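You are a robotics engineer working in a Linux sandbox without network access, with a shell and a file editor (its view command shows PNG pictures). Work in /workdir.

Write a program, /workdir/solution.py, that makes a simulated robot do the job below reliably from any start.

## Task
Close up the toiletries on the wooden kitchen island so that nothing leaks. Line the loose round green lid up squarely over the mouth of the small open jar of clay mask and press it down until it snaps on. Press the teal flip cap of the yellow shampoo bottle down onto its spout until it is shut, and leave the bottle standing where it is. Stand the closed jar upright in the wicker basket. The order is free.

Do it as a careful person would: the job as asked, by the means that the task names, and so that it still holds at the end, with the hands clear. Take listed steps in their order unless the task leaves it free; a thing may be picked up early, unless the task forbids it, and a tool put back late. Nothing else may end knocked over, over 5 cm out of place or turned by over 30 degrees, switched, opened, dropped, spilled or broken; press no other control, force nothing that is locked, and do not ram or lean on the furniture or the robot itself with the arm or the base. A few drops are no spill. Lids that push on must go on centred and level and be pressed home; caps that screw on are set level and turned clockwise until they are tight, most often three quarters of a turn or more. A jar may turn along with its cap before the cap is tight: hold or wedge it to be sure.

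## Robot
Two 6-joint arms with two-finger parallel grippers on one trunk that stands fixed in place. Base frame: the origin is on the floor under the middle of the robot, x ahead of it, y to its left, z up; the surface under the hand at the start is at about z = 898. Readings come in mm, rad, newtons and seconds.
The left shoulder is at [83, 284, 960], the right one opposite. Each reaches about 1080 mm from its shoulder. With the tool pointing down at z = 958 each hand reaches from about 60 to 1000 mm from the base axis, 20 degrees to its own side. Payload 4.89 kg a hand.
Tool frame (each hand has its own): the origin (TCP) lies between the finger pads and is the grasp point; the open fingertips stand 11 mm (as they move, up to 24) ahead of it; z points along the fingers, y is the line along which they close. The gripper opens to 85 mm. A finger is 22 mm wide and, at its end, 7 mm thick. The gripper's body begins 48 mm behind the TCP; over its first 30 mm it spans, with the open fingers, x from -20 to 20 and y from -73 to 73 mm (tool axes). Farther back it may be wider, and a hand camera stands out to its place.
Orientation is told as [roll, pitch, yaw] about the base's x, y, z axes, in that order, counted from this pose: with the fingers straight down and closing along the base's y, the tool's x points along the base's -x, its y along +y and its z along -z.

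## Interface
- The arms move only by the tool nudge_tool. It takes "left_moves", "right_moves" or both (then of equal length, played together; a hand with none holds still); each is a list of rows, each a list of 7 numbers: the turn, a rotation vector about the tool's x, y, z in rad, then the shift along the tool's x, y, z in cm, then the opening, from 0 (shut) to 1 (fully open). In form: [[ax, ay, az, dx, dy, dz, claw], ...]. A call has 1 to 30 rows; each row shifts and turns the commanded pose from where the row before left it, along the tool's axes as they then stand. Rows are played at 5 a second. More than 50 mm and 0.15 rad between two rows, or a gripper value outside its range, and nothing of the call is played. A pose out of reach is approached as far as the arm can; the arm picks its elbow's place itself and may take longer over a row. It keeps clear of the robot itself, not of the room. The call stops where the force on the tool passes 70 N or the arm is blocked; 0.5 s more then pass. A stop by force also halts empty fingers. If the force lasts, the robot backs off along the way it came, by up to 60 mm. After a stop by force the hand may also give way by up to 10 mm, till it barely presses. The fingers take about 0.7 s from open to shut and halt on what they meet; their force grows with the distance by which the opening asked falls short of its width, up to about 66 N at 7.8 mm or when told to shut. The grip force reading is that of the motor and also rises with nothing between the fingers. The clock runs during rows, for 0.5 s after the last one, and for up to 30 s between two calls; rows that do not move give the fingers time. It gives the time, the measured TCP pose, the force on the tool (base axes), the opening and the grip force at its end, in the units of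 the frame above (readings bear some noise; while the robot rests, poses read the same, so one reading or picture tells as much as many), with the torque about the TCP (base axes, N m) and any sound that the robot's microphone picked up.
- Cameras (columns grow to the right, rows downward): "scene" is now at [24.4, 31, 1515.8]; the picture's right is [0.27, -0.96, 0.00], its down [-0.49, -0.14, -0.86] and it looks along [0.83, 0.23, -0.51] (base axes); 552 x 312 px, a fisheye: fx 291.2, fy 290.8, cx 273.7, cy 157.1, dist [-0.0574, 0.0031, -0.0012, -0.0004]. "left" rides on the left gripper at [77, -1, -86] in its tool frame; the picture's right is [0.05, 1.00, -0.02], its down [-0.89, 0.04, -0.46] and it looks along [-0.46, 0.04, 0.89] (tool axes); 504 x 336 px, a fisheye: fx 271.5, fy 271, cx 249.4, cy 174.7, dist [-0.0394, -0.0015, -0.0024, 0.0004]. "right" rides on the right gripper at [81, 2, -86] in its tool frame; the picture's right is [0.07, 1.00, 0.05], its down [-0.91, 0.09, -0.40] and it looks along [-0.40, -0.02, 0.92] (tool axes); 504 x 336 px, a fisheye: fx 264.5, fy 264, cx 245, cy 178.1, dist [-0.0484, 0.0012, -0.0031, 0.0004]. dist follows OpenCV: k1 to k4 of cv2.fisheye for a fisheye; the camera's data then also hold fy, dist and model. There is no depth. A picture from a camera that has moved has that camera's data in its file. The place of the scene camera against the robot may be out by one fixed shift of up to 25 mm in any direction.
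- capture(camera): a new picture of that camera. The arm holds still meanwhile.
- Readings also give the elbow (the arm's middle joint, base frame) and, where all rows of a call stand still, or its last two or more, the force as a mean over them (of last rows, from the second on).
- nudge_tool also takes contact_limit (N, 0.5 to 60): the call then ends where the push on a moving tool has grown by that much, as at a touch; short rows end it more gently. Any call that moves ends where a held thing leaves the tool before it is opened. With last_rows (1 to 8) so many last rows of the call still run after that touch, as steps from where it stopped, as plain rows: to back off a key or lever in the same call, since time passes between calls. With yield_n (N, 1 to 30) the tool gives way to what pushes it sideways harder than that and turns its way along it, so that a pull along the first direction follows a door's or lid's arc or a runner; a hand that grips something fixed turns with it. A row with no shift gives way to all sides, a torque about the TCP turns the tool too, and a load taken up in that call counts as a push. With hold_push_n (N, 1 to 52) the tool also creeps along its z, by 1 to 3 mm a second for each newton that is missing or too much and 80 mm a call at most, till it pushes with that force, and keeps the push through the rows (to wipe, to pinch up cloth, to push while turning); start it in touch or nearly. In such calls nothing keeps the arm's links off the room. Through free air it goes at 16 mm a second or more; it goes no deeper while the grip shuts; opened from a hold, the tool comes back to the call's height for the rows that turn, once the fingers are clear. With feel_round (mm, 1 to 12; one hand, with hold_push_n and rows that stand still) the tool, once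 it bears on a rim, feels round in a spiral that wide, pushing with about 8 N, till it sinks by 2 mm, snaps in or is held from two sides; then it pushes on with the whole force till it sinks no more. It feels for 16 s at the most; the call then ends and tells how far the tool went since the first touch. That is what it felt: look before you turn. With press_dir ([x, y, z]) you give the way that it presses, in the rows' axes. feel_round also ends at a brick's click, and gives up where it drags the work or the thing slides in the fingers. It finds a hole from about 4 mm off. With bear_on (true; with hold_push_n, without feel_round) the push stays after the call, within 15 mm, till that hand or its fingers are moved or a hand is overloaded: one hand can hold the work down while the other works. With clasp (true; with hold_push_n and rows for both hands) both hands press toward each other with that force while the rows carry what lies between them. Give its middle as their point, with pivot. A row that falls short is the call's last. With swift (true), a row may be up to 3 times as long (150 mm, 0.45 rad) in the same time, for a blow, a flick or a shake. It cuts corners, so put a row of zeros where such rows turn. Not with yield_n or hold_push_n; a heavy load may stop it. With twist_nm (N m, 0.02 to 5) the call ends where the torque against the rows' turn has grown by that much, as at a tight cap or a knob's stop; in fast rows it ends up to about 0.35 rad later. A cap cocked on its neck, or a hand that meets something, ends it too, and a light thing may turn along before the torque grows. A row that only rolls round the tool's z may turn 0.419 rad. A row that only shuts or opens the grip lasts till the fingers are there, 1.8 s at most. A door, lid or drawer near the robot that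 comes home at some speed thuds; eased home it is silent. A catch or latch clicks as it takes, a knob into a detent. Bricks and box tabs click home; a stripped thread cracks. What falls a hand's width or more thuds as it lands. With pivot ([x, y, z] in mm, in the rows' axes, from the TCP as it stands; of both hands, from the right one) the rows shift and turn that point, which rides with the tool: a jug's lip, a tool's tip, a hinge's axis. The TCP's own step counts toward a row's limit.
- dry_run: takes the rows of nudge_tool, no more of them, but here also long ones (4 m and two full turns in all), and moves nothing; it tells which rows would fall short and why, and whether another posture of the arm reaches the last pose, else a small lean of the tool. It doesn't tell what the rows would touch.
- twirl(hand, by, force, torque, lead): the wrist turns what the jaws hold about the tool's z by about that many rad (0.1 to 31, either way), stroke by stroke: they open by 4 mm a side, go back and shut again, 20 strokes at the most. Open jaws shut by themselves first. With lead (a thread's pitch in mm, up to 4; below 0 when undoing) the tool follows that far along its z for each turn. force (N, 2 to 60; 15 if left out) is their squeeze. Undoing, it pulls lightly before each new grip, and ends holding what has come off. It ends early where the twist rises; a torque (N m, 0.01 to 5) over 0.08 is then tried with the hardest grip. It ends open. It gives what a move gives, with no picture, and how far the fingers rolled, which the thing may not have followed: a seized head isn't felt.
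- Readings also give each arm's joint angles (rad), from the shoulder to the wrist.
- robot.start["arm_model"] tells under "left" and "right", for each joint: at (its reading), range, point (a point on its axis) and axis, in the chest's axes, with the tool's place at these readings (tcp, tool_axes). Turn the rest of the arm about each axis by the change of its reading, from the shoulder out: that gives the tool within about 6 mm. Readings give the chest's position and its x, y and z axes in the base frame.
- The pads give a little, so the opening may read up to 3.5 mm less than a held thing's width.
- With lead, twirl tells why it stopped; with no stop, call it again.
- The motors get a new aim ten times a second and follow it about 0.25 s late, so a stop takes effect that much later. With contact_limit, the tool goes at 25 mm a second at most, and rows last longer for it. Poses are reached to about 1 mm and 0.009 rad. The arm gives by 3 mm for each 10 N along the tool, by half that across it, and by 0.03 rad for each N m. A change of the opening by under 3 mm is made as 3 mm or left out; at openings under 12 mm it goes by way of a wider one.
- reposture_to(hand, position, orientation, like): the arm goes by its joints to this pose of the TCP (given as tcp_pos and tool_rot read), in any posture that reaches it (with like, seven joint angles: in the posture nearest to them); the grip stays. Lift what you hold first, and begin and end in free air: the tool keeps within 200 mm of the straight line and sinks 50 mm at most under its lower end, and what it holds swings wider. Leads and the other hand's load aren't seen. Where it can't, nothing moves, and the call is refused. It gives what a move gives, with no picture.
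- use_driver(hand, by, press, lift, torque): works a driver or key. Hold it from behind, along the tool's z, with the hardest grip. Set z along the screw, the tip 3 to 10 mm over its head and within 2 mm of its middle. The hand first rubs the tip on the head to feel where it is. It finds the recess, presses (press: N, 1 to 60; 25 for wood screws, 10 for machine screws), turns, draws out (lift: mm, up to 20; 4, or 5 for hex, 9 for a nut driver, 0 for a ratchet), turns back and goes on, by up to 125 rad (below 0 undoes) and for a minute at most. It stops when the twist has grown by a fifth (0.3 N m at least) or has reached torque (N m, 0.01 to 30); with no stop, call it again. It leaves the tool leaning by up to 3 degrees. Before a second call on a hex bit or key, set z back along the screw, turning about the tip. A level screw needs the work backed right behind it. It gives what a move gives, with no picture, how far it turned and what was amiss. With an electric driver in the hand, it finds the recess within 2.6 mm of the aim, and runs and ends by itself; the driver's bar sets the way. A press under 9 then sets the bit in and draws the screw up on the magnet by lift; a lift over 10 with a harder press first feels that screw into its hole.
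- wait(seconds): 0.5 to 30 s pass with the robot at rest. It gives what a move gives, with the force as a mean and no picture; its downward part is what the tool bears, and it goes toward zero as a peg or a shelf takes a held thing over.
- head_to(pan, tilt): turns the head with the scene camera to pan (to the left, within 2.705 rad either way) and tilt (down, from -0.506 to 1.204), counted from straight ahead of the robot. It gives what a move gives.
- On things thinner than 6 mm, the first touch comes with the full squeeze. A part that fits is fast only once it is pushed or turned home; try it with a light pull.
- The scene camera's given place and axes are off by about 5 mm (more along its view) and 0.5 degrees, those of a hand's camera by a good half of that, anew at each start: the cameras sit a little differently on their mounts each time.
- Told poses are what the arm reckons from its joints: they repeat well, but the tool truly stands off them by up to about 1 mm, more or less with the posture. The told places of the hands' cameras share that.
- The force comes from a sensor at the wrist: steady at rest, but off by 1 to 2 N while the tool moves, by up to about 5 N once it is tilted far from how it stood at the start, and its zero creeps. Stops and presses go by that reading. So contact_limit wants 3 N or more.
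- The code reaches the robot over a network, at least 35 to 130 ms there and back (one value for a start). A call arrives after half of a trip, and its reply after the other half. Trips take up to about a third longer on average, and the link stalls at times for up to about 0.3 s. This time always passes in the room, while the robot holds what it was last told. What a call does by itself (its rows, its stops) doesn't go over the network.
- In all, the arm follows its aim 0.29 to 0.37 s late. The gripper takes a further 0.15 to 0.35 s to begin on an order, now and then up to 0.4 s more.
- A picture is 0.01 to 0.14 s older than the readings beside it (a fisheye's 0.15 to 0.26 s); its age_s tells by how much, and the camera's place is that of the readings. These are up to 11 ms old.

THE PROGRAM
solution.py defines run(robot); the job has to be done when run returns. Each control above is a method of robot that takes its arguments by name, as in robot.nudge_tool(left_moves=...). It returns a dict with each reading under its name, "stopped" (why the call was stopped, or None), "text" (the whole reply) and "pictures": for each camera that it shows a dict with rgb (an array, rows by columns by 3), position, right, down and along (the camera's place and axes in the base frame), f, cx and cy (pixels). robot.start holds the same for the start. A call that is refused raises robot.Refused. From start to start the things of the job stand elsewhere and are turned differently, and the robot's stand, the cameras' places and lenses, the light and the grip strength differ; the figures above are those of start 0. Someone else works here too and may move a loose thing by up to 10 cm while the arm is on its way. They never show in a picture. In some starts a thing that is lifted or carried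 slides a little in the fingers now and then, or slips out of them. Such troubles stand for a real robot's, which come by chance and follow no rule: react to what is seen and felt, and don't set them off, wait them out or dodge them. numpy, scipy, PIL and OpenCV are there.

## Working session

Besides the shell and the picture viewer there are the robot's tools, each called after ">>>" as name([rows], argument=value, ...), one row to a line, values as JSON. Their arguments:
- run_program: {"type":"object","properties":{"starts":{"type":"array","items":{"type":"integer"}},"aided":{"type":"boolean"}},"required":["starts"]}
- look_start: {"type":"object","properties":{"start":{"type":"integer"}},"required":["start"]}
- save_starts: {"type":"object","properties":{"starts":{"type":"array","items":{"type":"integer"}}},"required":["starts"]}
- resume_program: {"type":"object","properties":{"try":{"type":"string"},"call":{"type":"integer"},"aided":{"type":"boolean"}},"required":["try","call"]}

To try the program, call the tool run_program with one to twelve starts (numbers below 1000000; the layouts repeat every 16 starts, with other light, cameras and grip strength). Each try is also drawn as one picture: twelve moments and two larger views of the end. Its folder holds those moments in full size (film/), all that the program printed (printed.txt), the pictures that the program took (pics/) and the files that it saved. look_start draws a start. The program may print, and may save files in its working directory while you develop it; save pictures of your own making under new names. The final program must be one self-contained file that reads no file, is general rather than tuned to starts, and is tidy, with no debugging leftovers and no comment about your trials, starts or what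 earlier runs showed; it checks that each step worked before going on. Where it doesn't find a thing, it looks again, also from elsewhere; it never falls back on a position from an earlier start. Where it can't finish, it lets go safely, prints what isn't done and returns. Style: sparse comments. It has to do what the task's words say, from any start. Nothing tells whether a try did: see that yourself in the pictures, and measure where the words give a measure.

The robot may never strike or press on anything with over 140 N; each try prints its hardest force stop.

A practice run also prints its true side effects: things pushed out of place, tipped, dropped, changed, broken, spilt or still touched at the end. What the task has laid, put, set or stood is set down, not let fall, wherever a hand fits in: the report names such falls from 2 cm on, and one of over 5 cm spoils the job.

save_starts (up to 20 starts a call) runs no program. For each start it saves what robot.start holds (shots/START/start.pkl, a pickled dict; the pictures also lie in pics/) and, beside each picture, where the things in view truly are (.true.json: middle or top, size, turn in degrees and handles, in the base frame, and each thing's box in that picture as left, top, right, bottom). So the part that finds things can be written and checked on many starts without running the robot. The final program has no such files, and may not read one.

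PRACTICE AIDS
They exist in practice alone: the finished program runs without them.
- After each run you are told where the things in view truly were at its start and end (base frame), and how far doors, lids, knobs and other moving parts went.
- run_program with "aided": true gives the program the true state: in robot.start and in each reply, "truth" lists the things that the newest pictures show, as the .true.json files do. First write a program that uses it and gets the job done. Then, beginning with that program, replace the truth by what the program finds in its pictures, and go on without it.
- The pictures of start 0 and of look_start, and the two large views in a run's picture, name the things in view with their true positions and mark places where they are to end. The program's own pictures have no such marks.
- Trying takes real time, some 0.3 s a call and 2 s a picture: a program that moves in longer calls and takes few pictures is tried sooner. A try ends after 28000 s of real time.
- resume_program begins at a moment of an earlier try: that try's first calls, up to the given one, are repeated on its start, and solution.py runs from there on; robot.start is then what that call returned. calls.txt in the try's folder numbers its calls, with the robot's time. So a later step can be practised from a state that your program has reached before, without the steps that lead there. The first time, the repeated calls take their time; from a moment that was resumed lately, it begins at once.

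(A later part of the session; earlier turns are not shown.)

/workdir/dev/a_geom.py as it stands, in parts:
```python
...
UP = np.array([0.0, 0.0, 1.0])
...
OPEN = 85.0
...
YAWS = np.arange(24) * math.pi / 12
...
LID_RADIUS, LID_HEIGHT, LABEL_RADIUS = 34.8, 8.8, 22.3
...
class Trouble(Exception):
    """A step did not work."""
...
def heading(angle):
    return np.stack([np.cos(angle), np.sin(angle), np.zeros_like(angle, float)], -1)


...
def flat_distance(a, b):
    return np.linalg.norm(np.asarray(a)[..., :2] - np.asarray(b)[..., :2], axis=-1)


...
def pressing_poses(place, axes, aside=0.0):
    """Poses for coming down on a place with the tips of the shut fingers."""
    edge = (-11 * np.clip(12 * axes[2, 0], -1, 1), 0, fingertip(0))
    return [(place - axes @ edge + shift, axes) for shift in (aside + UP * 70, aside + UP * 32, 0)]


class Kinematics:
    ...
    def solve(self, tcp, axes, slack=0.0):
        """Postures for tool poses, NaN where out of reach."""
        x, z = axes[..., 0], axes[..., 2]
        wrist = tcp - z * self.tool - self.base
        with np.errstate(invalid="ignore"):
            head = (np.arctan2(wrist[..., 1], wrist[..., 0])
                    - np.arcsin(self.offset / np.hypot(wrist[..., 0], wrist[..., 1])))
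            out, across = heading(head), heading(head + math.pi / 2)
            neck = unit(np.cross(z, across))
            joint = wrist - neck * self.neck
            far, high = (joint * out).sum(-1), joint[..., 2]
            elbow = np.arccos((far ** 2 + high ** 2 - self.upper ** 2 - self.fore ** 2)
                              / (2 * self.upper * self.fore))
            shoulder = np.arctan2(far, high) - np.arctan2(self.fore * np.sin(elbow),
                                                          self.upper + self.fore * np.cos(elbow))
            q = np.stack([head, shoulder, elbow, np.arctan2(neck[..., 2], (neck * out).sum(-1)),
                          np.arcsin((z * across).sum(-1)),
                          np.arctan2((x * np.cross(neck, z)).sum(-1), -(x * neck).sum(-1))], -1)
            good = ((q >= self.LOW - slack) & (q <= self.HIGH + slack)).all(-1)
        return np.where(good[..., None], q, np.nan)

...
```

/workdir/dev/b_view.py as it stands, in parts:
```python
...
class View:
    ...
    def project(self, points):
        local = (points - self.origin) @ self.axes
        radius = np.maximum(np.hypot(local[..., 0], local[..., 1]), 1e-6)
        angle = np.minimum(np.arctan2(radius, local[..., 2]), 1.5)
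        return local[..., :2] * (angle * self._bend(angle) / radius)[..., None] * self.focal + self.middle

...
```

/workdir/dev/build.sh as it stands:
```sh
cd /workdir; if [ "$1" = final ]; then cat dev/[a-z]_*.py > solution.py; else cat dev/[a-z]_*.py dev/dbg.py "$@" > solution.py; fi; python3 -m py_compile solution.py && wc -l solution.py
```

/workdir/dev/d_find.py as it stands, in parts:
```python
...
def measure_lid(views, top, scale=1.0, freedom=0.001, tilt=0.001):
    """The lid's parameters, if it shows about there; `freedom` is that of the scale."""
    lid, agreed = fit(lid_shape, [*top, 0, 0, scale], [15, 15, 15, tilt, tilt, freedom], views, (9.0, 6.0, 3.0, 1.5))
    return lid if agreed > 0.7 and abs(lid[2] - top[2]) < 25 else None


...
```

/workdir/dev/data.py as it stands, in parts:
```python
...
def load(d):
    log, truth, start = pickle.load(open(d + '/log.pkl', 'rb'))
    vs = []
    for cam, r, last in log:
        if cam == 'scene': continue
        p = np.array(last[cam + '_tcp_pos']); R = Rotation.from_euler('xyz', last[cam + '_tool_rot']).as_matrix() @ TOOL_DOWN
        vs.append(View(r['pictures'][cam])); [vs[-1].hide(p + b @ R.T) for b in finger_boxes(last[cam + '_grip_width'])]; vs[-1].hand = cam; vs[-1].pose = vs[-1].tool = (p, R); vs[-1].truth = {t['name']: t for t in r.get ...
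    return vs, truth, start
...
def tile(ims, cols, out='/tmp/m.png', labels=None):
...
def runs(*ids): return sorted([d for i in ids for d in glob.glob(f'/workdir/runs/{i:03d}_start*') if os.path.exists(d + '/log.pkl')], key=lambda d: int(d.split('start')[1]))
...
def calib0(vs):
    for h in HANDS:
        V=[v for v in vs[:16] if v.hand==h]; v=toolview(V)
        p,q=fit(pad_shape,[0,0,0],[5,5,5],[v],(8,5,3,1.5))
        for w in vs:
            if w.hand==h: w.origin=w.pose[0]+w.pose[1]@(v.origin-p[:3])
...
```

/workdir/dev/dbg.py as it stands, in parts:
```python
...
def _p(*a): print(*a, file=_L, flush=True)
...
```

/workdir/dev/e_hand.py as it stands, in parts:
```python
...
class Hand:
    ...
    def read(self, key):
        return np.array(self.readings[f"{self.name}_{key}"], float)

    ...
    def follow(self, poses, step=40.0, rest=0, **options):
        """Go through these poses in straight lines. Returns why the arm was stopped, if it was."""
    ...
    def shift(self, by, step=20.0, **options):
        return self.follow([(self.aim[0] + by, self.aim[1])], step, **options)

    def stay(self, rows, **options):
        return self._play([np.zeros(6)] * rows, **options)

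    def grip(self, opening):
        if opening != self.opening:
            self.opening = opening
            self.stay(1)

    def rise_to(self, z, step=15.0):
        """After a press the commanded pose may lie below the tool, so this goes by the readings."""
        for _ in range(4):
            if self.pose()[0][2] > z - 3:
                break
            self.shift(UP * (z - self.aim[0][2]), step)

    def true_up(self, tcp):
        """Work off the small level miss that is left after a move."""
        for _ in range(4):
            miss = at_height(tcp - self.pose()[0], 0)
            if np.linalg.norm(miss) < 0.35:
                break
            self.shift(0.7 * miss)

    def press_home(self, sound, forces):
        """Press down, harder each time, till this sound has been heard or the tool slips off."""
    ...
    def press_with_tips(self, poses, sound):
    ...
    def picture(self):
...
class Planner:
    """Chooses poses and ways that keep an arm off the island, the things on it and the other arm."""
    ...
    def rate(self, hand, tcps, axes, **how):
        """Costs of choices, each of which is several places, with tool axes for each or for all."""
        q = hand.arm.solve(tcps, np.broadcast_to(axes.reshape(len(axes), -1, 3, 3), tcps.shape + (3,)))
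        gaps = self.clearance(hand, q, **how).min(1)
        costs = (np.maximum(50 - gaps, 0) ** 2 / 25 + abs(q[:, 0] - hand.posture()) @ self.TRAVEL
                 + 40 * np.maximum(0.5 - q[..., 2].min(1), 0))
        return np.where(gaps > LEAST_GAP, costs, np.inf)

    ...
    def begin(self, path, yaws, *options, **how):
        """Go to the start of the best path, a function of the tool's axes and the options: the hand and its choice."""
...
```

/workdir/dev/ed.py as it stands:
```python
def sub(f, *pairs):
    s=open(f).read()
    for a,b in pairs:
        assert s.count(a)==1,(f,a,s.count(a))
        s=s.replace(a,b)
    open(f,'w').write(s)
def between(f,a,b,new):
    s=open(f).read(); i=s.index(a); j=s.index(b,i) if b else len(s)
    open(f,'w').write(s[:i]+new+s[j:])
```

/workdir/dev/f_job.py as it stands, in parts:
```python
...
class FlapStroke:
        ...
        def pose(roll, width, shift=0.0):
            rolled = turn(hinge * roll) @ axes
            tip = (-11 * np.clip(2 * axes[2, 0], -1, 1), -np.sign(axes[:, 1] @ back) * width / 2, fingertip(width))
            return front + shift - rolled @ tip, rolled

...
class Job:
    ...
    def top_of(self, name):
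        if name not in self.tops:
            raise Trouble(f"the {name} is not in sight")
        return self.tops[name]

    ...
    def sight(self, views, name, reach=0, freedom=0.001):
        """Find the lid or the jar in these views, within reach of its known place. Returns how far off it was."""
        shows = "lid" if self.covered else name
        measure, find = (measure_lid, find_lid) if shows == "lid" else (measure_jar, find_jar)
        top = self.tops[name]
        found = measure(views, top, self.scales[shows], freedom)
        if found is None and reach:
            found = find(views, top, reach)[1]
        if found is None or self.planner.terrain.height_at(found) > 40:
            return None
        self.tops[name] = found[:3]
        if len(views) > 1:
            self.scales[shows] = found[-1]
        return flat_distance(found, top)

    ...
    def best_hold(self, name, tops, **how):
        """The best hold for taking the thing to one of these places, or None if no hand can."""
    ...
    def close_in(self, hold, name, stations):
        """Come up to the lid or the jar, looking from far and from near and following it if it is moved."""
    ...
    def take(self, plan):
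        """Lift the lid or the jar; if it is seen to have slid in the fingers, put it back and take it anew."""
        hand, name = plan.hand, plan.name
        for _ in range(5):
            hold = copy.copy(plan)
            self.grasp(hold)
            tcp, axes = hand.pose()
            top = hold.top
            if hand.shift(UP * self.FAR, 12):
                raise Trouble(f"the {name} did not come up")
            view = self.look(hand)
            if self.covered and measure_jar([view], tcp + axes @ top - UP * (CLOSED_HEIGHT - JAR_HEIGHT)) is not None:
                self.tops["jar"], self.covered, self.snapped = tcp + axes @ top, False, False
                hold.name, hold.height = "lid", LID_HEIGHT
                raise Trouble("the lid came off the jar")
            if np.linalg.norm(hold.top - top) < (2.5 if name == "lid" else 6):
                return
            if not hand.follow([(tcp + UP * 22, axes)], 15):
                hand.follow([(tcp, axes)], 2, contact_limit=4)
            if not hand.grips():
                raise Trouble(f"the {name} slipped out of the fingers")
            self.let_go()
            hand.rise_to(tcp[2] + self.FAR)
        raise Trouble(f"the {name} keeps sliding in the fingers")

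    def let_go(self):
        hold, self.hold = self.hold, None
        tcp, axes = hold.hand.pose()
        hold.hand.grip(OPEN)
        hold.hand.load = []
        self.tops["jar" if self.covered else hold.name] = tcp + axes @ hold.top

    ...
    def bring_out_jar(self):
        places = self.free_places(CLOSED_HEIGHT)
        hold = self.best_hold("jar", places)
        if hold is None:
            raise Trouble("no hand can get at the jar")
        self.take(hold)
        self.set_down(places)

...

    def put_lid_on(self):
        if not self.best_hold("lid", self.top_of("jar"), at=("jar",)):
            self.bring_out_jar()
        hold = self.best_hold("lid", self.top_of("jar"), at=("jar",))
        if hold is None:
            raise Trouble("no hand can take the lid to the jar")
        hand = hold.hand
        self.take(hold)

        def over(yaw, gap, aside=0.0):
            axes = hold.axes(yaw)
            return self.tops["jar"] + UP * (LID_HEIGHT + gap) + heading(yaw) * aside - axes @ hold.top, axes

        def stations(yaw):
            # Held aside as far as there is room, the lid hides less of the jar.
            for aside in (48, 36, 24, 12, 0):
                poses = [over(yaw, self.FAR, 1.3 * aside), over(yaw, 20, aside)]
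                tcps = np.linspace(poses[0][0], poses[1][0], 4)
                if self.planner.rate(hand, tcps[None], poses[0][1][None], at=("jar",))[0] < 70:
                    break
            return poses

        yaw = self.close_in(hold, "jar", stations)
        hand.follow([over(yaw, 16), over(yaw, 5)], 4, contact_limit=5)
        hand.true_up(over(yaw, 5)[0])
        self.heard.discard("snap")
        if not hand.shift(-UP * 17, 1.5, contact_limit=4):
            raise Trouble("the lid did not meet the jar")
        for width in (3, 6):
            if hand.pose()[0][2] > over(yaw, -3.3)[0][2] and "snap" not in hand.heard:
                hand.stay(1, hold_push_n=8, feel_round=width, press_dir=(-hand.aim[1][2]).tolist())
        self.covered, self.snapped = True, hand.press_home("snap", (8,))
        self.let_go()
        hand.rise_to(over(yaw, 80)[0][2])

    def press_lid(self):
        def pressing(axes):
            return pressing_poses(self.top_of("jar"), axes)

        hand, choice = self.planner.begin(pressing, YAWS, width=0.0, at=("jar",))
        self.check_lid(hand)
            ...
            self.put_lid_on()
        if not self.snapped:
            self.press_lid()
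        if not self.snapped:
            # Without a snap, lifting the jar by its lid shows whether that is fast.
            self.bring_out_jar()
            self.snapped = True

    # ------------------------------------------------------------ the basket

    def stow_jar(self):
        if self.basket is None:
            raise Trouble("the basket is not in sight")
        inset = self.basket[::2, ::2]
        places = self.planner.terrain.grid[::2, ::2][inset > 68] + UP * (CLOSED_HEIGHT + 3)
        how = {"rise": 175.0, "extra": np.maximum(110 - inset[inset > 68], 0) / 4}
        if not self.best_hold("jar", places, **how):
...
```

```bash
cd /workdir && python3 - <<'E'
exec(open('dev/ed.py').read())
sub('dev/a_geom.py',("""            elbow = np.arccos((far ** 2 + high ** 2 - self.upper ** 2 - self.fore ** 2)
                              / (2 * self.upper * self.fore))
""","""            elbow = np.arccos(np.clip((far ** 2 + high ** 2 - self.upper ** 2 - self.fore ** 2)
                                      / (2 * self.upper * self.fore), -1, 1))
"""))
sub('dev/f_job.py',
("""        \"\"\"Lift the lid or the jar; if it is seen to have slid in the fingers, put it back and take it anew.\"\"\"""",
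 """        \"\"\"Lift the lid or the jar and return the hold. If it has slid in the fingers, put it back and take it anew.\"\"\""""),
("""(2.5 if name == "lid" else 6):
                return
""","""(2.5 if name == "lid" else 6):
                return hold
"""),
("""        if found is None and reach:
            found = find(views, top, reach)[1]
""","""        if found is None and shows == "lid":
            found = measure(views, top, self.scales[shows], freedom, tilt=0.2)
        if found is None and reach:
            found = find(views, top, reach)[1]
"""))
between('dev/f_job.py',"    def put_lid_on(self):","    # ------------------------------------------------------------ the basket",'''    def put_lid_on(self):
        if not self.best_hold("lid", self.top_of("jar"), at=("jar",)):
            self.bring_out_jar()
        plan = self.best_hold("lid", self.top_of("jar"), at=("jar",))
        if plan is None:
            raise Trouble("no hand can take the lid to the jar")
        hold = self.take(plan)
        hand = hold.hand
        for tries_left in (3, 2, 1, 0):
            if self.seat_lid(hold) or not tries_left:
                break
            hand.rise_to(hand.pose()[0][2] + 80)
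        self.covered, self.snapped = True, hand.press_home("snap", (8,))
        self.let_go()
        hand.rise_to(hand.pose()[0][2] + 85)

    def seat_lid(self, hold):
        """Line the lid up over the mouth and lower it. Returns whether it went down round the rim."""
        hand = hold.hand

        def over(yaw, gap, aside=0.0):
            axes = hold.axes(yaw)
            return self.tops["jar"] + UP * (LID_HEIGHT + gap) + heading(yaw) * aside - axes @ hold.top, axes

        def stations(yaw):
            # Held aside as far as there is room, the lid hides less of the jar.
            for aside in (48, 36, 24, 12, 0):
                poses = [over(yaw, self.FAR, 1.3 * aside), over(yaw, 20, aside)]
                tcps = np.linspace(poses[0][0], poses[1][0], 4)
                if self.planner.rate(hand, tcps[None], poses[0][1][None], at=("jar",))[0] < 70:
                    break
            return poses

        def seated():
            return hand.pose()[0][2] < over(yaw, -3.3)[0][2] or "snap" in self.heard

        yaw = self.close_in(hold, "jar", stations)
        hand.follow([over(yaw, 16), over(yaw, 5)], 4, contact_limit=5)
        hand.true_up(over(yaw, 5)[0])
        self.heard.discard("snap")
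        if not hand.shift(-UP * 17, 1.5, contact_limit=4):
            raise Trouble("the lid did not meet the jar")
        if not seated():
            hand.stay(1, hold_push_n=8, feel_round=3, press_dir=(-hand.aim[1][2]).tolist())
        return seated()

    def press_lid(self):
        def pressing(axes):
            return pressing_poses(self.top_of("jar"), axes)

        hand, choice = self.planner.begin(pressing, YAWS, width=0.0, at=("jar",))
        if self.lid_lies_level(hand):
            snapped = hand.press_with_tips(pressing(*choice), "snap")
            self.snapped = self.lid_lies_level(hand) and snapped

    def lid_lies_level(self, hand):
        lid = measure_lid([hand.picture()], self.tops["jar"], self.scales["lid"], tilt=0.2)
        if lid is None or flat_distance(lid, self.tops["jar"]) > 12:
            raise Trouble("the jar is no longer where it was")
        self.tops["jar"] = lid[:3]
        return np.hypot(*lid[3:5]) < 0.1

    def close_jar(self):
        if not self.covered:
            self.put_lid_on()
        if not self.snapped:
            self.press_lid()
        if not self.snapped:
            # Without a snap, lifting the jar by its lid shows whether that is fast.
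            self.bring_out_jar()
            self.snapped = True

''')
E
cat > /tmp/a.py <<'E'
exec(open('/workdir/dev/data.py').read())
import re
for d in runs(18,21,22):
    tr=open(d+'/trace.txt').read().split('\n'); vs,T,st=load(d); calib0(vs); out=[]
    for i,l in enumerate(tr):
        if '>> press_lid' in l:
            ps=[int(re.search(r'pic (\d+)',m)[1]) for m in tr[:i] if ' pic ' in m][-2:]
            for p in ps:
                t=vs[p].truth['lid']; L=measure_lid([vs[p]],np.array(t['centre'])+(1,1,4),1.0,tilt=0.2)
                out.append(f"{t['tilt']}={np.degrees(np.hypot(*L[3:5])):.1f}")
    print(d[-11:],*out,end=' | ')
E
python3 /tmp/a.py
```

```text
Traceback (most recent call last):
  File "/tmp/a.py", line 7, in <module>
    ps=[int(re.search(r'pic (\d+)',m)[1]) for m in tr[:i] if ' pic ' in m][-2:]
            ~~~~~~~~~~~~~~~~~~~~~~~~~^^^
TypeError: 'NoneType' object is not subscriptable
```

```bash
cd /workdir && sed -i "s/pic (\\\\d+)/pic (-?\\\\d+)/" /tmp/a.py && python3 /tmp/a.py
```

```text
/022_start0 10=9.6 10=9.7 10=10.1 11=11.2 11=11.1 12=12.2 12=11.7 14=13.0 | /022_start1 0=0.4 0=0.4 | /022_start7 | 022_start12 0=0.2 0=0.6 | 022_start13 0=0.5 0=0.2 | 022_start15 0=0.1 0=0.1 | 018_start32 0=0.1 0=0.1 | 021_start32 0=0.2 0=0.2 | 018_start33 | 018_start34 0=0.7 0=0.5 | 018_start35 0=0.9 0=0.9 | 021_start35 0=0.8 0=0.8 | 018_start36 0=0.3 0=0.4 | 018_start37 0=0.1 0=0.4 | 018_start38 0=0.8 0=0.7 | 018_start39 0=0.4 0=0.3 | 021_start40 0=0.3 0=0.3 | 021_start41 0=0.1 0=0.3 | 018_start42 0=0.6 0=0.6 | 021_start42 | 021_start43 | 021_start44 | 018_start45 0=0.2 0=0.1 | 018_start46 0=0.5 0=0.3 | 018_start47 | 021_start48 0=0.2 0=0.2 | 021_start49 0=0.3 0=0.2 | 021_start50 0=0.3 0=0.1 | 021_start52 | 021_start63 0=0.2 0=0.8 | 
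```

```bash
cd /workdir && python3 - <<'E'
exec(open('dev/ed.py').read())
sub('dev/f_job.py',("np.hypot(*lid[3:5]) < 0.1","np.hypot(*lid[3:5]) < 0.07"))
E
cat > dev/faults.py <<'E'


_MODE = {}
def _mode(job):
    return _MODE.setdefault('m', int(job.robot.start['head pan, tilt'][0] * 1000) % 2)
_seat = Job.seat_lid; _n = collections.Counter()
def _seat2(s, hold):
    _n['seat'] += 1; hand = hold.hand
    if _n['seat'] == 1:
        tu = hand.true_up; hand.true_up = lambda p: tu(p + (5, 3, 0))
        try: r = _seat(s, hold)
        finally: del hand.true_up
        _p('  ** off-centre seat', r); return r
    if _n['seat'] == 2:
        tu = hand.true_up; hand.true_up = lambda p: tu(p + (-4, 6, 0)); st = hand.stay; hand.stay = lambda *a, **k: None
        try: _seat(s, hold)
        finally: del hand.true_up, hand.stay
        _p('  ** askew'); return True
    return _seat(s, hold)
Job.seat_lid = _seat2
_travel = Planner.travel
def _travel2(s, hand, tcp, axes):
    job = _JOB[0]
    if job.hold and job.hold.name == 'jar' and job.snapped and hand is job.hold.hand and _n['drop'] < 2:
        _n['drop'] += 1
        if _n['drop'] == 2: _travel(s, hand, tcp, axes)
        hand.grip(OPEN); hand.grip(0.0); _p('  ** dropped jar')
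    return _travel(s, hand, tcp, axes)
Planner.travel = _travel2
_JOB = []; _init = Job.__init__
def _init2(s, r): _init(s, r); _JOB.append(s); s.shut = True
Job.__init__ = _init2
E
sh dev/build.sh dev/faults.py
```

```text
1540 solution.py
```

>>> run_program(starts=[0,2,4,9], aided=true)

```text
start 0: the program ran to its end; ended at 682 s after 432 calls; force stops 0; side effects: cream jar tipped; cream jar was dropped, not set down; picture: runs/023_start0/film.png
truly, at the start (base frame, mm): clay mask jar middle [736.0, 425.0, 922.0], turned -27.0 degrees; junior shampoo bottle flip lid middle [875.0, 423.0, 1112.0], turned to 110.0 degrees (shut 0.0, open 150.0); lid middle [540.0, 51.0, 903.0], turned -35.0 degrees
truly, at the end (base frame, mm): clay mask jar middle [754.0, 459.0, 926.0], turned -41.0 degrees; junior shampoo bottle flip lid middle [875.0, 423.0, 1112.0], turned to 110.0 degrees (shut 0.0, open 150.0); cart basket top [870.0, 35.0, 904.0], turned -26.0 degrees
truly, parts that move: junior shampoo bottle flip lid turns from 0 (shut) to 150 (open) degrees: 110 at the start, 110 to 110 on the way, 110 at the end; right island basket slides from 0 (shut) to 240 (open) mm: 0 at the start, 0 to 0 on the way, 0 at the end; left island basket slides from 0 (shut) to 240 (open) mm: 0 at the start, 0 to 0 on the way, 0 at the end
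Trouble in trying to snap the lid on the jar: the lid came off the jar
Trouble in trying to stand the closed jar in the basket: the jar is not in the fingers as it should be
Trouble in trying to stand the closed jar in the basket: the jar is not in sight
Trouble in trying to stand the closed jar in the basket: the jar is not in sight
Trouble in trying to stand the closed jar in the basket: the jar is not in sight
Trouble in trying to stand the closed jar in the basket: the jar is not in sight
Not done: stand the closed jar in the basket

start 2: the program ran to its end; ended at 688 s after 449 calls; force stops 0; side effects: cream jar tipped; cream jar was dropped, not set down; picture: runs/023_start2/film.png
truly, at the start (base frame, mm): clay mask jar middle [720.0, 40.0, 932.0], turned 52.0 degrees; junior shampoo bottle flip lid middle [965.0, 238.0, 1122.0], turned to 106.6 degrees (shut 0.0, open 150.0); cart basket top [930.0, -261.0, 913.0], turned -142.0 degrees; lid middle [584.0, -41.0, 912.0], turned -46.0 degrees
truly, at the end (base frame, mm): clay mask jar middle [987.0, -230.0, 942.0], turned 177.0 degrees; junior shampoo bottle flip lid middle [965.0, 238.0, 1122.0], turned to 106.6 degrees (shut 0.0, open 150.0); cart basket top [930.0, -261.0, 913.0], turned -142.0 degrees
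truly, parts that move: junior shampoo bottle flip lid turns from 0 (shut) to 150 (open) degrees: 106.6 at the start, 106.6 to 106.6 on the way, 106.6 at the end; right island basket slides from 0 (shut) to 240 (open) mm: 0 at the start, 0 to 0 on the way, 0 at the end; left island basket slides from 0 (shut) to 240 (open) mm: 0 at the start, 0 to 0 on the way, 0 at the end
Trouble in trying to snap the lid on the jar: the lid came off the jar
Trouble in trying to stand the closed jar in the basket: the jar is not in the fingers as it should be
Trouble in trying to stand the closed jar in the basket: the jar is not in the fingers as it should be
Trouble in trying to stand the closed jar in the basket: the jar is not in sight
Trouble in trying to stand the closed jar in the basket: the jar is not in sight
Trouble in trying to stand the closed jar in the basket: the jar is not in sight
Not done: stand the closed jar in the basket

start 4: the program ran to its end; ended at 516 s after 333 calls; force stops 0; side effects: cream jar tipped; cream jar was dropped, not set down; picture: runs/023_start4/film.png
truly, at the start (base frame, mm): clay mask jar middle [653.0, -119.0, 917.0], turned -74.0 degrees; junior shampoo bottle flip lid middle [856.0, 63.0, 1101.0], turned to 131.2 degrees (shut 0.0, open 150.0); cart basket top [912.0, -259.0, 899.0], turned 120.0 degrees; spaghetti box middle [676.0, 113.0, 1023.0], turned -115.0 degrees; lid middle [530.0, -87.0, 897.0], turned -46.0 degrees
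truly, at the end (base frame, mm): clay mask jar middle [790.0, -270.0, 931.0], turned 65.0 degrees; junior shampoo bottle flip lid middle [856.0, 63.0, 1101.0], turned to 131.2 degrees (shut 0.0, open 150.0); cart basket top [884.0, -274.0, 899.0], turned 121.0 degrees
truly, parts that move: junior shampoo bottle flip lid turns from 0 (shut) to 150 (open) degrees: 131.2 at the start, 131.2 to 131.2 on the way, 131.2 at the end; right island basket slides from 0 (shut) to 240 (open) mm: 0 at the start, 0 to 0 on the way, 0 at the end; left island basket slides from 0 (shut) to 240 (open) mm: 0 at the start, 0 to 0 on the way, 0 at the end
Trouble in trying to stand the closed jar in the basket: the jar is not in the fingers as it should be
Trouble in trying to stand the closed jar in the basket: the jar is not in the fingers as it should be
Trouble in trying to stand the closed jar in the basket: the jar is not in sight
Trouble in trying to stand the closed jar in the basket: the jar is not in sight
Trouble in trying to stand the closed jar in the basket: the jar is not in sight
Not done: stand the closed jar in the basket

start 9: the program ran to its end; ended at 557 s after 336 calls; force stops 0; side effects: cream jar tipped; cream jar was dropped, not set down; picture: runs/023_start9/film.png
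truly, at the start (base frame, mm): clay mask jar middle [685.0, 128.0, 932.0], turned -59.0 degrees; junior shampoo bottle flip lid middle [894.0, 74.0, 1118.0], turned to 124.3 degrees (shut 0.0, open 150.0); lid middle [559.0, -67.0, 912.0], turned -42.0 degrees; chili can middle [676.0, -64.0, 962.0], turned 45.0 degrees
truly, at the end (base frame, mm): clay mask jar middle [1108.0, -148.0, 942.0], turned 4.0 degrees; junior shampoo bottle flip lid middle [894.0, 74.0, 1118.0], turned to 124.3 degrees (shut 0.0, open 150.0); cart basket top [1024.0, -182.0, 913.0], turned 151.0 degrees
truly, parts that move: junior shampoo bottle flip lid turns from 0 (shut) to 150 (open) degrees: 124.3 at the start, 124.3 to 124.3 on the way, 124.3 at the end; right island basket slides from 0 (shut) to 240 (open) mm: 0 at the start, 0 to 0 on the way, 0 at the end; left island basket slides from 0 (shut) to 240 (open) mm: 0 at the start, 0 to 0 on the way, 0 at the end
Trouble in trying to stand the closed jar in the basket: the jar is not in the fingers as it should be
Trouble in trying to stand the closed jar in the basket: the jar is not in the fingers as it should be
Trouble in trying to stand the closed jar in the basket: the jar is not in sight
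Trouble in trying to stand the closed jar in the basket: the jar is not in sight
Trouble in trying to stand the closed jar in the basket: the jar is not in sight
Not done: stand the closed jar in the basket
```

```bash
cd /workdir && cat > /tmp/a.py <<'E'
exec(open('/workdir/dev/data.py').read())
ims=[]
for d in runs(23):
    vs,T,st=load(d); calib0(vs); print(d[-8:],T['clay mask jar'],T['lid'])
    c=np.array(T['clay mask jar']['centre']); n=0
    for v in vs[-16::2]:
        p=v.project(c).astype(int)
        im=np.pad(v.rgb,((400,400),(400,400),(0,0)))[p[1]+360:p[1]+440,p[0]+360:p[0]+440]
        ims.append(cv2.resize(im,None,fx=2.3,fy=2.3,interpolation=cv2.INTER_CUBIC))
tile(ims,8)
E
python3 /tmp/a.py; grep -h -A3 "\*\*" runs/023_start4/trace.txt | cut -c1-170
```

```text
3_start0 {'name': 'clay mask jar', 'centre': [754.0, 459.0, 926.0], 'size': [64.0, 64.0, 49.0], 'yaw': -41.0, 'tilt': 180, 'foot_top_z': [902.0, 951.0]} {'name': 'lid', 'centre': [754.0, 459.0, 903.0], 'size': [72.0, 72.0, 10.0], 'yaw': 102.0, 'tilt': 180, 'foot_top_z': [898.0, 907.0]}
3_start2 {'name': 'clay mask jar', 'centre': [987.0, -230.0, 942.0], 'size': [64.0, 64.0, 49.0], 'yaw': 177.0, 'tilt': 180, 'foot_top_z': [917.0, 966.0]} {'name': 'lid', 'centre': [987.0, -230.0, 918.0], 'size': [72.0, 72.0, 10.0], 'yaw': -87.0, 'tilt': 180, 'foot_top_z': [913.0, 923.0]}
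3_start4 {'name': 'clay mask jar', 'centre': [790.0, -270.0, 931.0], 'size': [64.0, 64.0, 49.0], 'yaw': 65.0, 'tilt': 84, 'foot_top_z': [887.0, 976.0]} {'name': 'lid', 'centre': [811.0, -279.0, 934.0], 'size': [72.0, 72.0, 10.0], 'yaw': 67.0, 'tilt': 84, 'foot_top_z': [892.0, 977.0]}
3_start9 {'name': 'clay mask jar', 'centre': [1108.0, -148.0, 942.0], 'size': [64.0, 64.0, 49.0], 'yaw': 4.0, 'tilt': 180, 'foot_top_z': [917.0, 966.0]} {'name': 'lid', 'centre': [1108.0, -148.0, 918.0], 'size': [72.0, 72.0, 10.0], 'yaw': -30.0, 'tilt': 180, 'foot_top_z': [913.0, 923.0]}
  ** off-centre seat True
81 t144 r 14 {'contact_limit': 8} [ 656.2 -120.5  954.5] F [1.  1.2 1. ] w 70.7 28  stopped in row 6 (right hand): touch
82 t146 r 1  [ 656.1 -121.3  954.5] F [ 0.5  0.7 -1. ] w 84.8 0  
83 t148 r 6  [ 655.3 -121.4 1039.4] F [ 0.1  0.8 -0.5] w 84.8 0  
--
  ** dropped jar
109 t195 r 19  [ 827.7 -294.3 1127.5] F [ 0.4  0.4 -0.1] w 0.0 22  
111 pic 26 lid[657.0, -119.0, 941.0] t0 jar[657.0, -119.0, 917.0] t0 bot[827.0, 39.0, 990.0] t0 flap[856.0, 63.0, 1101.0] t131.2
  !! look the jar is not in the fingers as it should be
--
  ** dropped jar
178 t296 r 1  [ 827.7 -295.2 1124. ] F [0.9 0.4 0.2] w 0.0 22  
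180 pic 46 lid[811.0, -279.0, 934.0] t84 jar[790.0, -270.0, 931.0] t84 bot[827.0, 39.0, 990.0] t0 flap[856.0, 63.0, 1101.0] t131.2
  !! look the jar is not in the fingers as it should be
```

View /tmp/m.png

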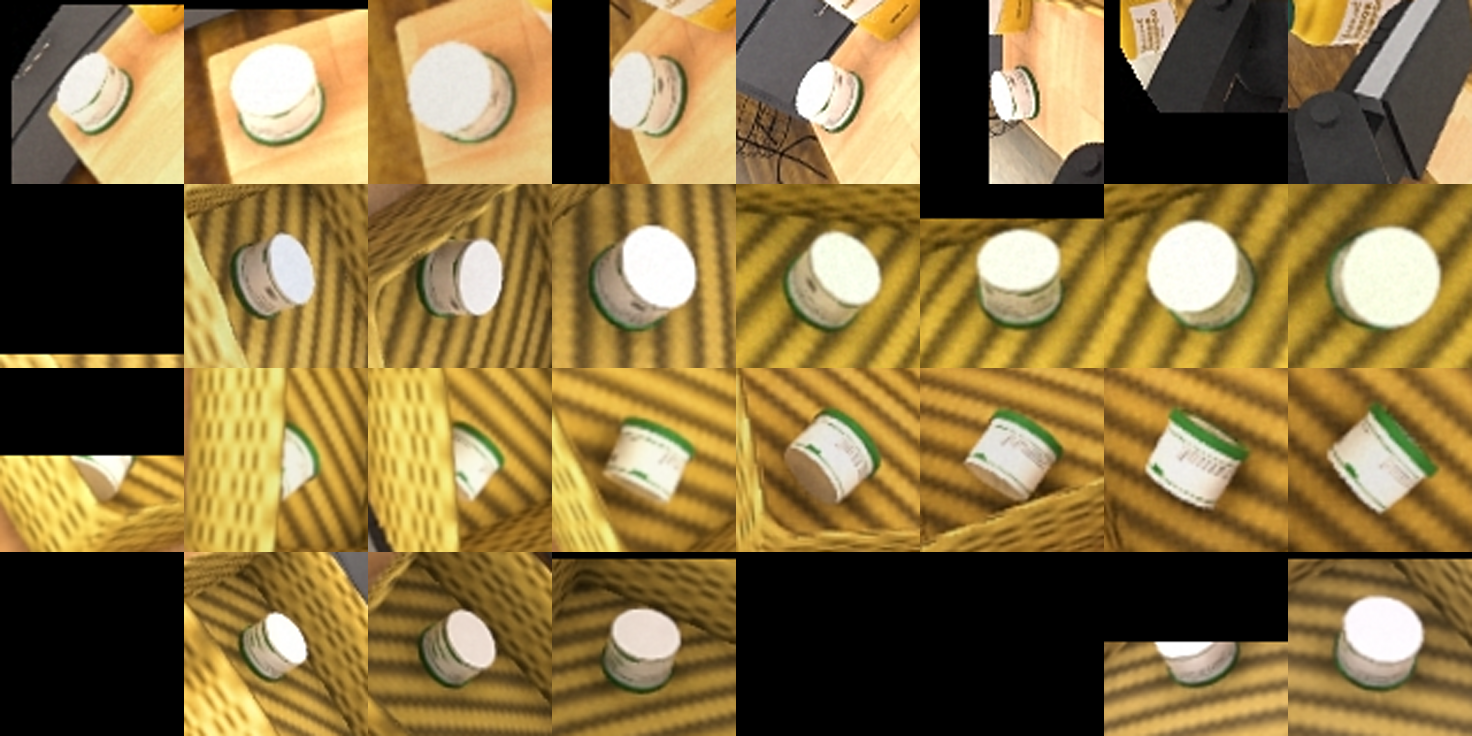

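```bash
cd /workdir && sh dev/build.sh && mkdir -p bak/v024 && cp dev/[a-f]_*.py bak/v024/
```

```text
1508 solution.py
```

>>> run_program(starts=[64,65,66,67,68,69,70,71,72,73,74,75], aided=true)

```text
start 64: the program ran to its end; ended at 280 s after 153 calls; force stops 0; side effects: none; picture: runs/024_start64/film.png
truly, at the start (base frame, mm): clay mask jar middle [735.0, 426.0, 922.0], turned -27.0 degrees; junior shampoo bottle flip lid middle [875.0, 423.0, 1112.0], turned to 110.0 degrees (shut 0.0, open 150.0); lid middle [540.0, 51.0, 903.0], turned -35.0 degrees
truly, at the end (base frame, mm): clay mask jar middle [900.0, 78.0, 928.0], turned -13.0 degrees; junior shampoo bottle flip lid middle [855.0, 398.0, 1098.0], turned to -0.0 degrees (shut 0.0, open 150.0); cart basket top [870.0, 35.0, 904.0], turned -26.0 degrees
truly, parts that move: junior shampoo bottle flip lid turns from 0 (shut) to 150 (open) degrees: 110 at the start, -0 to 110 on the way, -0 at the end; left island basket slides from 0 (shut) to 240 (open) mm: 0 at the start, 0 to 0 on the way, 0 at the end; right island basket slides from 0 (shut) to 240 (open) mm: 0 at the start, 0 to 0 on the way, 0 at the end
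Done.

start 65: the program ran to its end; ended at 347 s after 188 calls; force stops 0; side effects: none; picture: runs/024_start65/film.png
truly, at the start (base frame, mm): clay mask jar middle [581.0, -213.0, 931.0], turned 61.0 degrees; junior shampoo bottle flip lid middle [910.0, 16.0, 1116.0], turned to 129.9 degrees (shut 0.0, open 150.0); cart basket top [842.0, -405.0, 912.0], turned -148.0 degrees; lid middle [567.0, -104.0, 911.0], turned -49.0 degrees; black beans can middle [689.0, -118.0, 962.0], turned -48.0 degrees
truly, at the end (base frame, mm): clay mask jar middle [808.0, -368.0, 937.0], turned 77.0 degrees; junior shampoo bottle flip lid middle [884.0, -8.0, 1107.0], turned to -0.0 degrees (shut 0.0, open 150.0)
truly, parts that move: junior shampoo bottle flip lid turns from 0 (shut) to 150 (open) degrees: 129.9 at the start, -0 to 129.9 on the way, -0 at the end; left island basket slides from 0 (shut) to 240 (open) mm: 0 at the start, 0 to 0 on the way, 0 at the end; right island basket slides from 0 (shut) to 240 (open) mm: 0 at the start, 0 to 0 on the way, 0 at the end
Done.

start 66: the program ran to its end; ended at 319 s after 171 calls; force stops 0; side effects: none; picture: runs/024_start66/film.png
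truly, at the start (base frame, mm): clay mask jar middle [720.0, 40.0, 932.0], turned 52.0 degrees; junior shampoo bottle flip lid middle [965.0, 238.0, 1122.0], turned to 106.6 degrees (shut 0.0, open 150.0); cart basket top [930.0, -261.0, 913.0], turned -142.0 degrees
truly, at the end (base frame, mm): clay mask jar middle [888.0, -240.0, 938.0], turned 36.0 degrees; junior shampoo bottle flip lid middle [942.0, 219.0, 1107.0], turned to -0.0 degrees (shut 0.0, open 150.0)
truly, parts that move: junior shampoo bottle flip lid turns from 0 (shut) to 150 (open) degrees: 106.6 at the start, -0 to 106.6 on the way, -0 at the end; left island basket slides from 0 (shut) to 240 (open) mm: 0 at the start, 0 to 0 on the way, 0 at the end; right island basket slides from 0 (shut) to 240 (open) mm: 0 at the start, 0 to 0 on the way, 0 at the end
Done.

start 67: the program ran to its end; ended at 431 s after 248 calls; force stops 0; side effects: none; picture: runs/024_start67/film.png
truly, at the start (base frame, mm): clay mask jar middle [815.0, 282.0, 919.0], turned 177.0 degrees; junior shampoo bottle flip lid middle [968.0, 288.0, 1104.0], turned to 129.7 degrees (shut 0.0, open 150.0); cart basket top [1006.0, -247.0, 900.0], turned -138.0 degrees; lid middle [570.0, -45.0, 899.0], turned -47.0 degrees
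truly, at the end (base frame, mm): clay mask jar middle [985.0, -160.0, 925.0], turned -167.0 degrees; junior shampoo bottle flip lid middle [941.0, 263.0, 1095.0], turned to -0.0 degrees (shut 0.0, open 150.0)
truly, parts that move: junior shampoo bottle flip lid turns from 0 (shut) to 150 (open) degrees: 129.7 at the start, -0 to 129.7 on the way, -0 at the end; left island basket slides from 0 (shut) to 240 (open) mm: 0 at the start, 0 to 0 on the way, 0 at the end; right island basket slides from 0 (shut) to 240 (open) mm: 0 at the start, 0 to 0 on the way, 0 at the end
Trouble in trying to snap the lid on the jar: the arm was stopped on its way: stopped in row 5 (left hand): the held thing left the tool; the commanded pose is now the measured one
Done.

start 68: the program ran to its end; ended at 327 s after 174 calls; force stops 0; side effects: none; picture: runs/024_start68/film.png
truly, at the start (base frame, mm): clay mask jar middle [653.0, -119.0, 917.0], turned -74.0 degrees; junior shampoo bottle flip lid middle [856.0, 63.0, 1101.0], turned to 131.2 degrees (shut 0.0, open 150.0); cart basket top [912.0, -259.0, 899.0], turned 120.0 degrees; lid middle [530.0, -87.0, 897.0], turned -46.0 degrees; spaghetti box middle [676.0, 113.0, 1023.0], turned -115.0 degrees
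truly, at the end (base frame, mm): clay mask jar middle [888.0, -286.0, 923.0], turned -91.0 degrees; junior shampoo bottle flip lid middle [827.0, 39.0, 1093.0], turned to -0.0 degrees (shut 0.0, open 150.0); cart basket top [912.0, -259.0, 899.0], turned 120.0 degrees
truly, parts that move: junior shampoo bottle flip lid turns from 0 (shut) to 150 (open) degrees: 131.2 at the start, -0 to 131.2 on the way, -0 at the end; left island basket slides from 0 (shut) to 240 (open) mm: 0 at the start, 0 to 0 on the way, 0 at the end; right island basket slides from 0 (shut) to 240 (open) mm: 0 at the start, 0 to 0 on the way, 0 at the end
Done.

start 69: the program ran to its end; ended at 355 s after 186 calls; force stops 0; side effects: none; picture: runs/024_start69/film.png
truly, at the start (base frame, mm): clay mask jar middle [710.0, 116.0, 921.0], turned 6.0 degrees; junior shampoo bottle flip lid middle [912.0, 59.0, 1101.0], turned to 146.3 degrees (shut 0.0, open 150.0); cart basket top [802.0, -231.0, 903.0], turned -141.0 degrees; lid middle [558.0, -60.0, 902.0], turned -45.0 degrees
truly, at the end (base frame, mm): clay mask jar middle [808.0, -273.0, 927.0], turned -25.0 degrees; junior shampoo bottle flip lid middle [882.0, 32.0, 1097.0], turned to -0.0 degrees (shut 0.0, open 150.0); cart basket top [802.0, -231.0, 903.0], turned -141.0 degrees
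truly, parts that move: junior shampoo bottle flip lid turns from 0 (shut) to 150 (open) degrees: 146.3 at the start, -0 to 146.3 on the way, -0 at the end; left island basket slides from 0 (shut) to 240 (open) mm: 0 at the start, 0 to 0 on the way, 0 at the end; right island basket slides from 0 (shut) to 240 (open) mm: 0 at the start, 0 to 0 on the way, 0 at the end
Done.

start 70: the program ran to its end; ended at 307 s after 173 calls; force stops 0; side effects: none; picture: runs/024_start70/film.png
truly, at the start (base frame, mm): clay mask jar middle [585.0, 203.0, 916.0], turned 109.0 degrees; junior shampoo bottle flip lid middle [726.0, 396.0, 1095.0], turned to 148.3 degrees (shut 0.0, open 150.0)
truly, at the end (base frame, mm): clay mask jar middle [968.0, -81.0, 922.0], turned 124.0 degrees; junior shampoo bottle flip lid middle [701.0, 363.0, 1092.0], turned to -0.0 degrees (shut 0.0, open 150.0)
truly, parts that move: junior shampoo bottle flip lid turns from 0 (shut) to 150 (open) degrees: 148.3 at the start, -0 to 148.3 on the way, -0 at the end; left island basket slides from 0 (shut) to 240 (open) mm: 0 at the start, 0 to 0 on the way, 0 at the end; right island basket slides from 0 (shut) to 240 (open) mm: 0 at the start, 0 to 0 on the way, 0 at the end
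Done.

start 71: the program ran to its end; ended at 409 s after 237 calls; force stops 0; side effects: none; picture: runs/024_start71/film.png
truly, at the start (base frame, mm): clay mask jar middle [838.0, 125.0, 934.0], turned 86.0 degrees; junior shampoo bottle flip lid middle [924.0, 222.0, 1113.0], turned to 148.0 degrees (shut 0.0, open 150.0); lid middle [532.0, -78.0, 914.0], turned -45.0 degrees
truly, at the end (base frame, mm): clay mask jar middle [919.0, -288.0, 940.0], turned 55.0 degrees; junior shampoo bottle flip lid middle [893.0, 195.0, 1109.0], turned to -0.0 degrees (shut 0.0, open 150.0)
truly, parts that move: junior shampoo bottle flip lid turns from 0 (shut) to 150 (open) degrees: 148 at the start, -0 to 148 on the way, -0 at the end; left island basket slides from 0 (shut) to 240 (open) mm: 0 at the start, 0 to 0 on the way, 0 at the end; right island basket slides from 0 (shut) to 240 (open) mm: 0 at the start, 0 to 0 on the way, 0 at the end
Trouble in trying to snap the lid on the jar: the arm was stopped on its way: stopped in row 11 (left hand): the held thing left the tool; the commanded pose is now the measured one
Done.

start 72: the program ran to its end; ended at 295 s after 171 calls; force stops 0; side effects: none; picture: runs/024_start72/film.png
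truly, at the start (base frame, mm): clay mask jar middle [681.0, -222.0, 924.0], turned 177.0 degrees; junior shampoo bottle flip lid middle [875.0, -32.0, 1108.0], turned to 132.7 degrees (shut 0.0, open 150.0); cart basket top [866.0, -376.0, 905.0], turned -48.0 degrees; lid middle [535.0, -172.0, 904.0], turned -52.0 degrees
truly, at the end (base frame, mm): clay mask jar middle [840.0, -400.0, 930.0], turned 117.0 degrees; junior shampoo bottle flip lid middle [845.0, -55.0, 1100.0], turned to -0.0 degrees (shut 0.0, open 150.0); cart basket top [866.0, -376.0, 905.0], turned -48.0 degrees
truly, parts that move: junior shampoo bottle flip lid turns from 0 (shut) to 150 (open) degrees: 132.7 at the start, -0 to 132.7 on the way, -0 at the end; left island basket slides from 0 (shut) to 240 (open) mm: 0 at the start, 0 to 0 on the way, 0 at the end; right island basket slides from 0 (shut) to 240 (open) mm: 0 at the start, 0 to 0 on the way, 0 at the end
Done.

start 73: the program ran to its end; ended at 305 s after 169 calls; force stops 0; side effects: none; picture: runs/024_start73/film.png
truly, at the start (base frame, mm): clay mask jar middle [685.0, 128.0, 932.0], turned -59.0 degrees; junior shampoo bottle flip lid middle [894.0, 74.0, 1118.0], turned to 124.3 degrees (shut 0.0, open 150.0); lid middle [559.0, -67.0, 912.0], turned -42.0 degrees; chili can middle [676.0, -64.0, 962.0], turned 45.0 degrees
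truly, at the end (base frame, mm): clay mask jar middle [1000.0, -207.0, 938.0], turned -105.0 degrees; junior shampoo bottle flip lid middle [869.0, 48.0, 1107.0], turned to -0.0 degrees (shut 0.0, open 150.0)
truly, parts that move: junior shampoo bottle flip lid turns from 0 (shut) to 150 (open) degrees: 124.3 at the start, -0 to 124.3 on the way, -0 at the end; left island basket slides from 0 (shut) to 240 (open) mm: 0 at the start, 0 to 0 on the way, 0 at the end; right island basket slides from 0 (shut) to 240 (open) mm: 0 at the start, 0 to 0 on the way, 0 at the end
Done.

start 74: the program ran to its end; ended at 298 s after 158 calls; force stops 0; side effects: none; picture: runs/024_start74/film.png
truly, at the start (base frame, mm): clay mask jar middle [624.0, -181.0, 921.0], turned 176.0 degrees; junior shampoo bottle flip lid middle [947.0, 61.0, 1112.0], turned to 103.3 degrees (shut 0.0, open 150.0); cart basket top [1020.0, -274.0, 902.0], turned 49.0 degrees; lid middle [602.0, -45.0, 901.0], turned -54.0 degrees; pies and tarts cookbook middle [795.0, 162.0, 1022.0], turned -108.0 degrees
truly, at the end (base frame, mm): clay mask jar middle [1000.0, -256.0, 927.0], turned 116.0 degrees; junior shampoo bottle flip lid middle [925.0, 42.0, 1097.0], turned to -0.0 degrees (shut 0.0, open 150.0)
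truly, parts that move: junior shampoo bottle flip lid turns from 0 (shut) to 150 (open) degrees: 103.3 at the start, -0 to 103.3 on the way, -0 at the end; left island basket slides from 0 (shut) to 240 (open) mm: 0 at the start, 0 to 0 on the way, 0 at the end; right island basket slides from 0 (shut) to 240 (open) mm: 0 at the start, 0 to 0 on the way, 0 at the end
Done.

start 75: the program ran to its end; ended at 294 s after 166 calls; force stops 0; side effects: none; picture: runs/024_start75/film.png
truly, at the start (base frame, mm): clay mask jar middle [535.0, 273.0, 917.0], turned 82.0 degrees; junior shampoo bottle flip lid middle [680.0, 413.0, 1101.0], turned to 131.4 degrees (shut 0.0, open 150.0); cart basket top [767.0, -72.0, 898.0], turned 76.0 degrees; junior shampoo bottle middle [656.0, 384.0, 990.0], turned -38.0 degrees; lid middle [544.0, 86.0, 897.0], turned -33.0 degrees
truly, at the end (base frame, mm): clay mask jar middle [728.0, -64.0, 923.0], turned 37.0 degrees; junior shampoo bottle flip lid middle [656.0, 384.0, 1092.0], turned to -0.0 degrees (shut 0.0, open 150.0)
truly, parts that move: junior shampoo bottle flip lid turns from 0 (shut) to 150 (open) degrees: 131.4 at the start, -0 to 131.4 on the way, -0 at the end; left island basket slides from 0 (shut) to 240 (open) mm: 0 at the start, 0 to 0 on the way, 0 at the end; right island basket slides from 0 (shut) to 240 (open) mm: 0 at the start, 0 to 0 on the way, 0 at the end
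Done.
```

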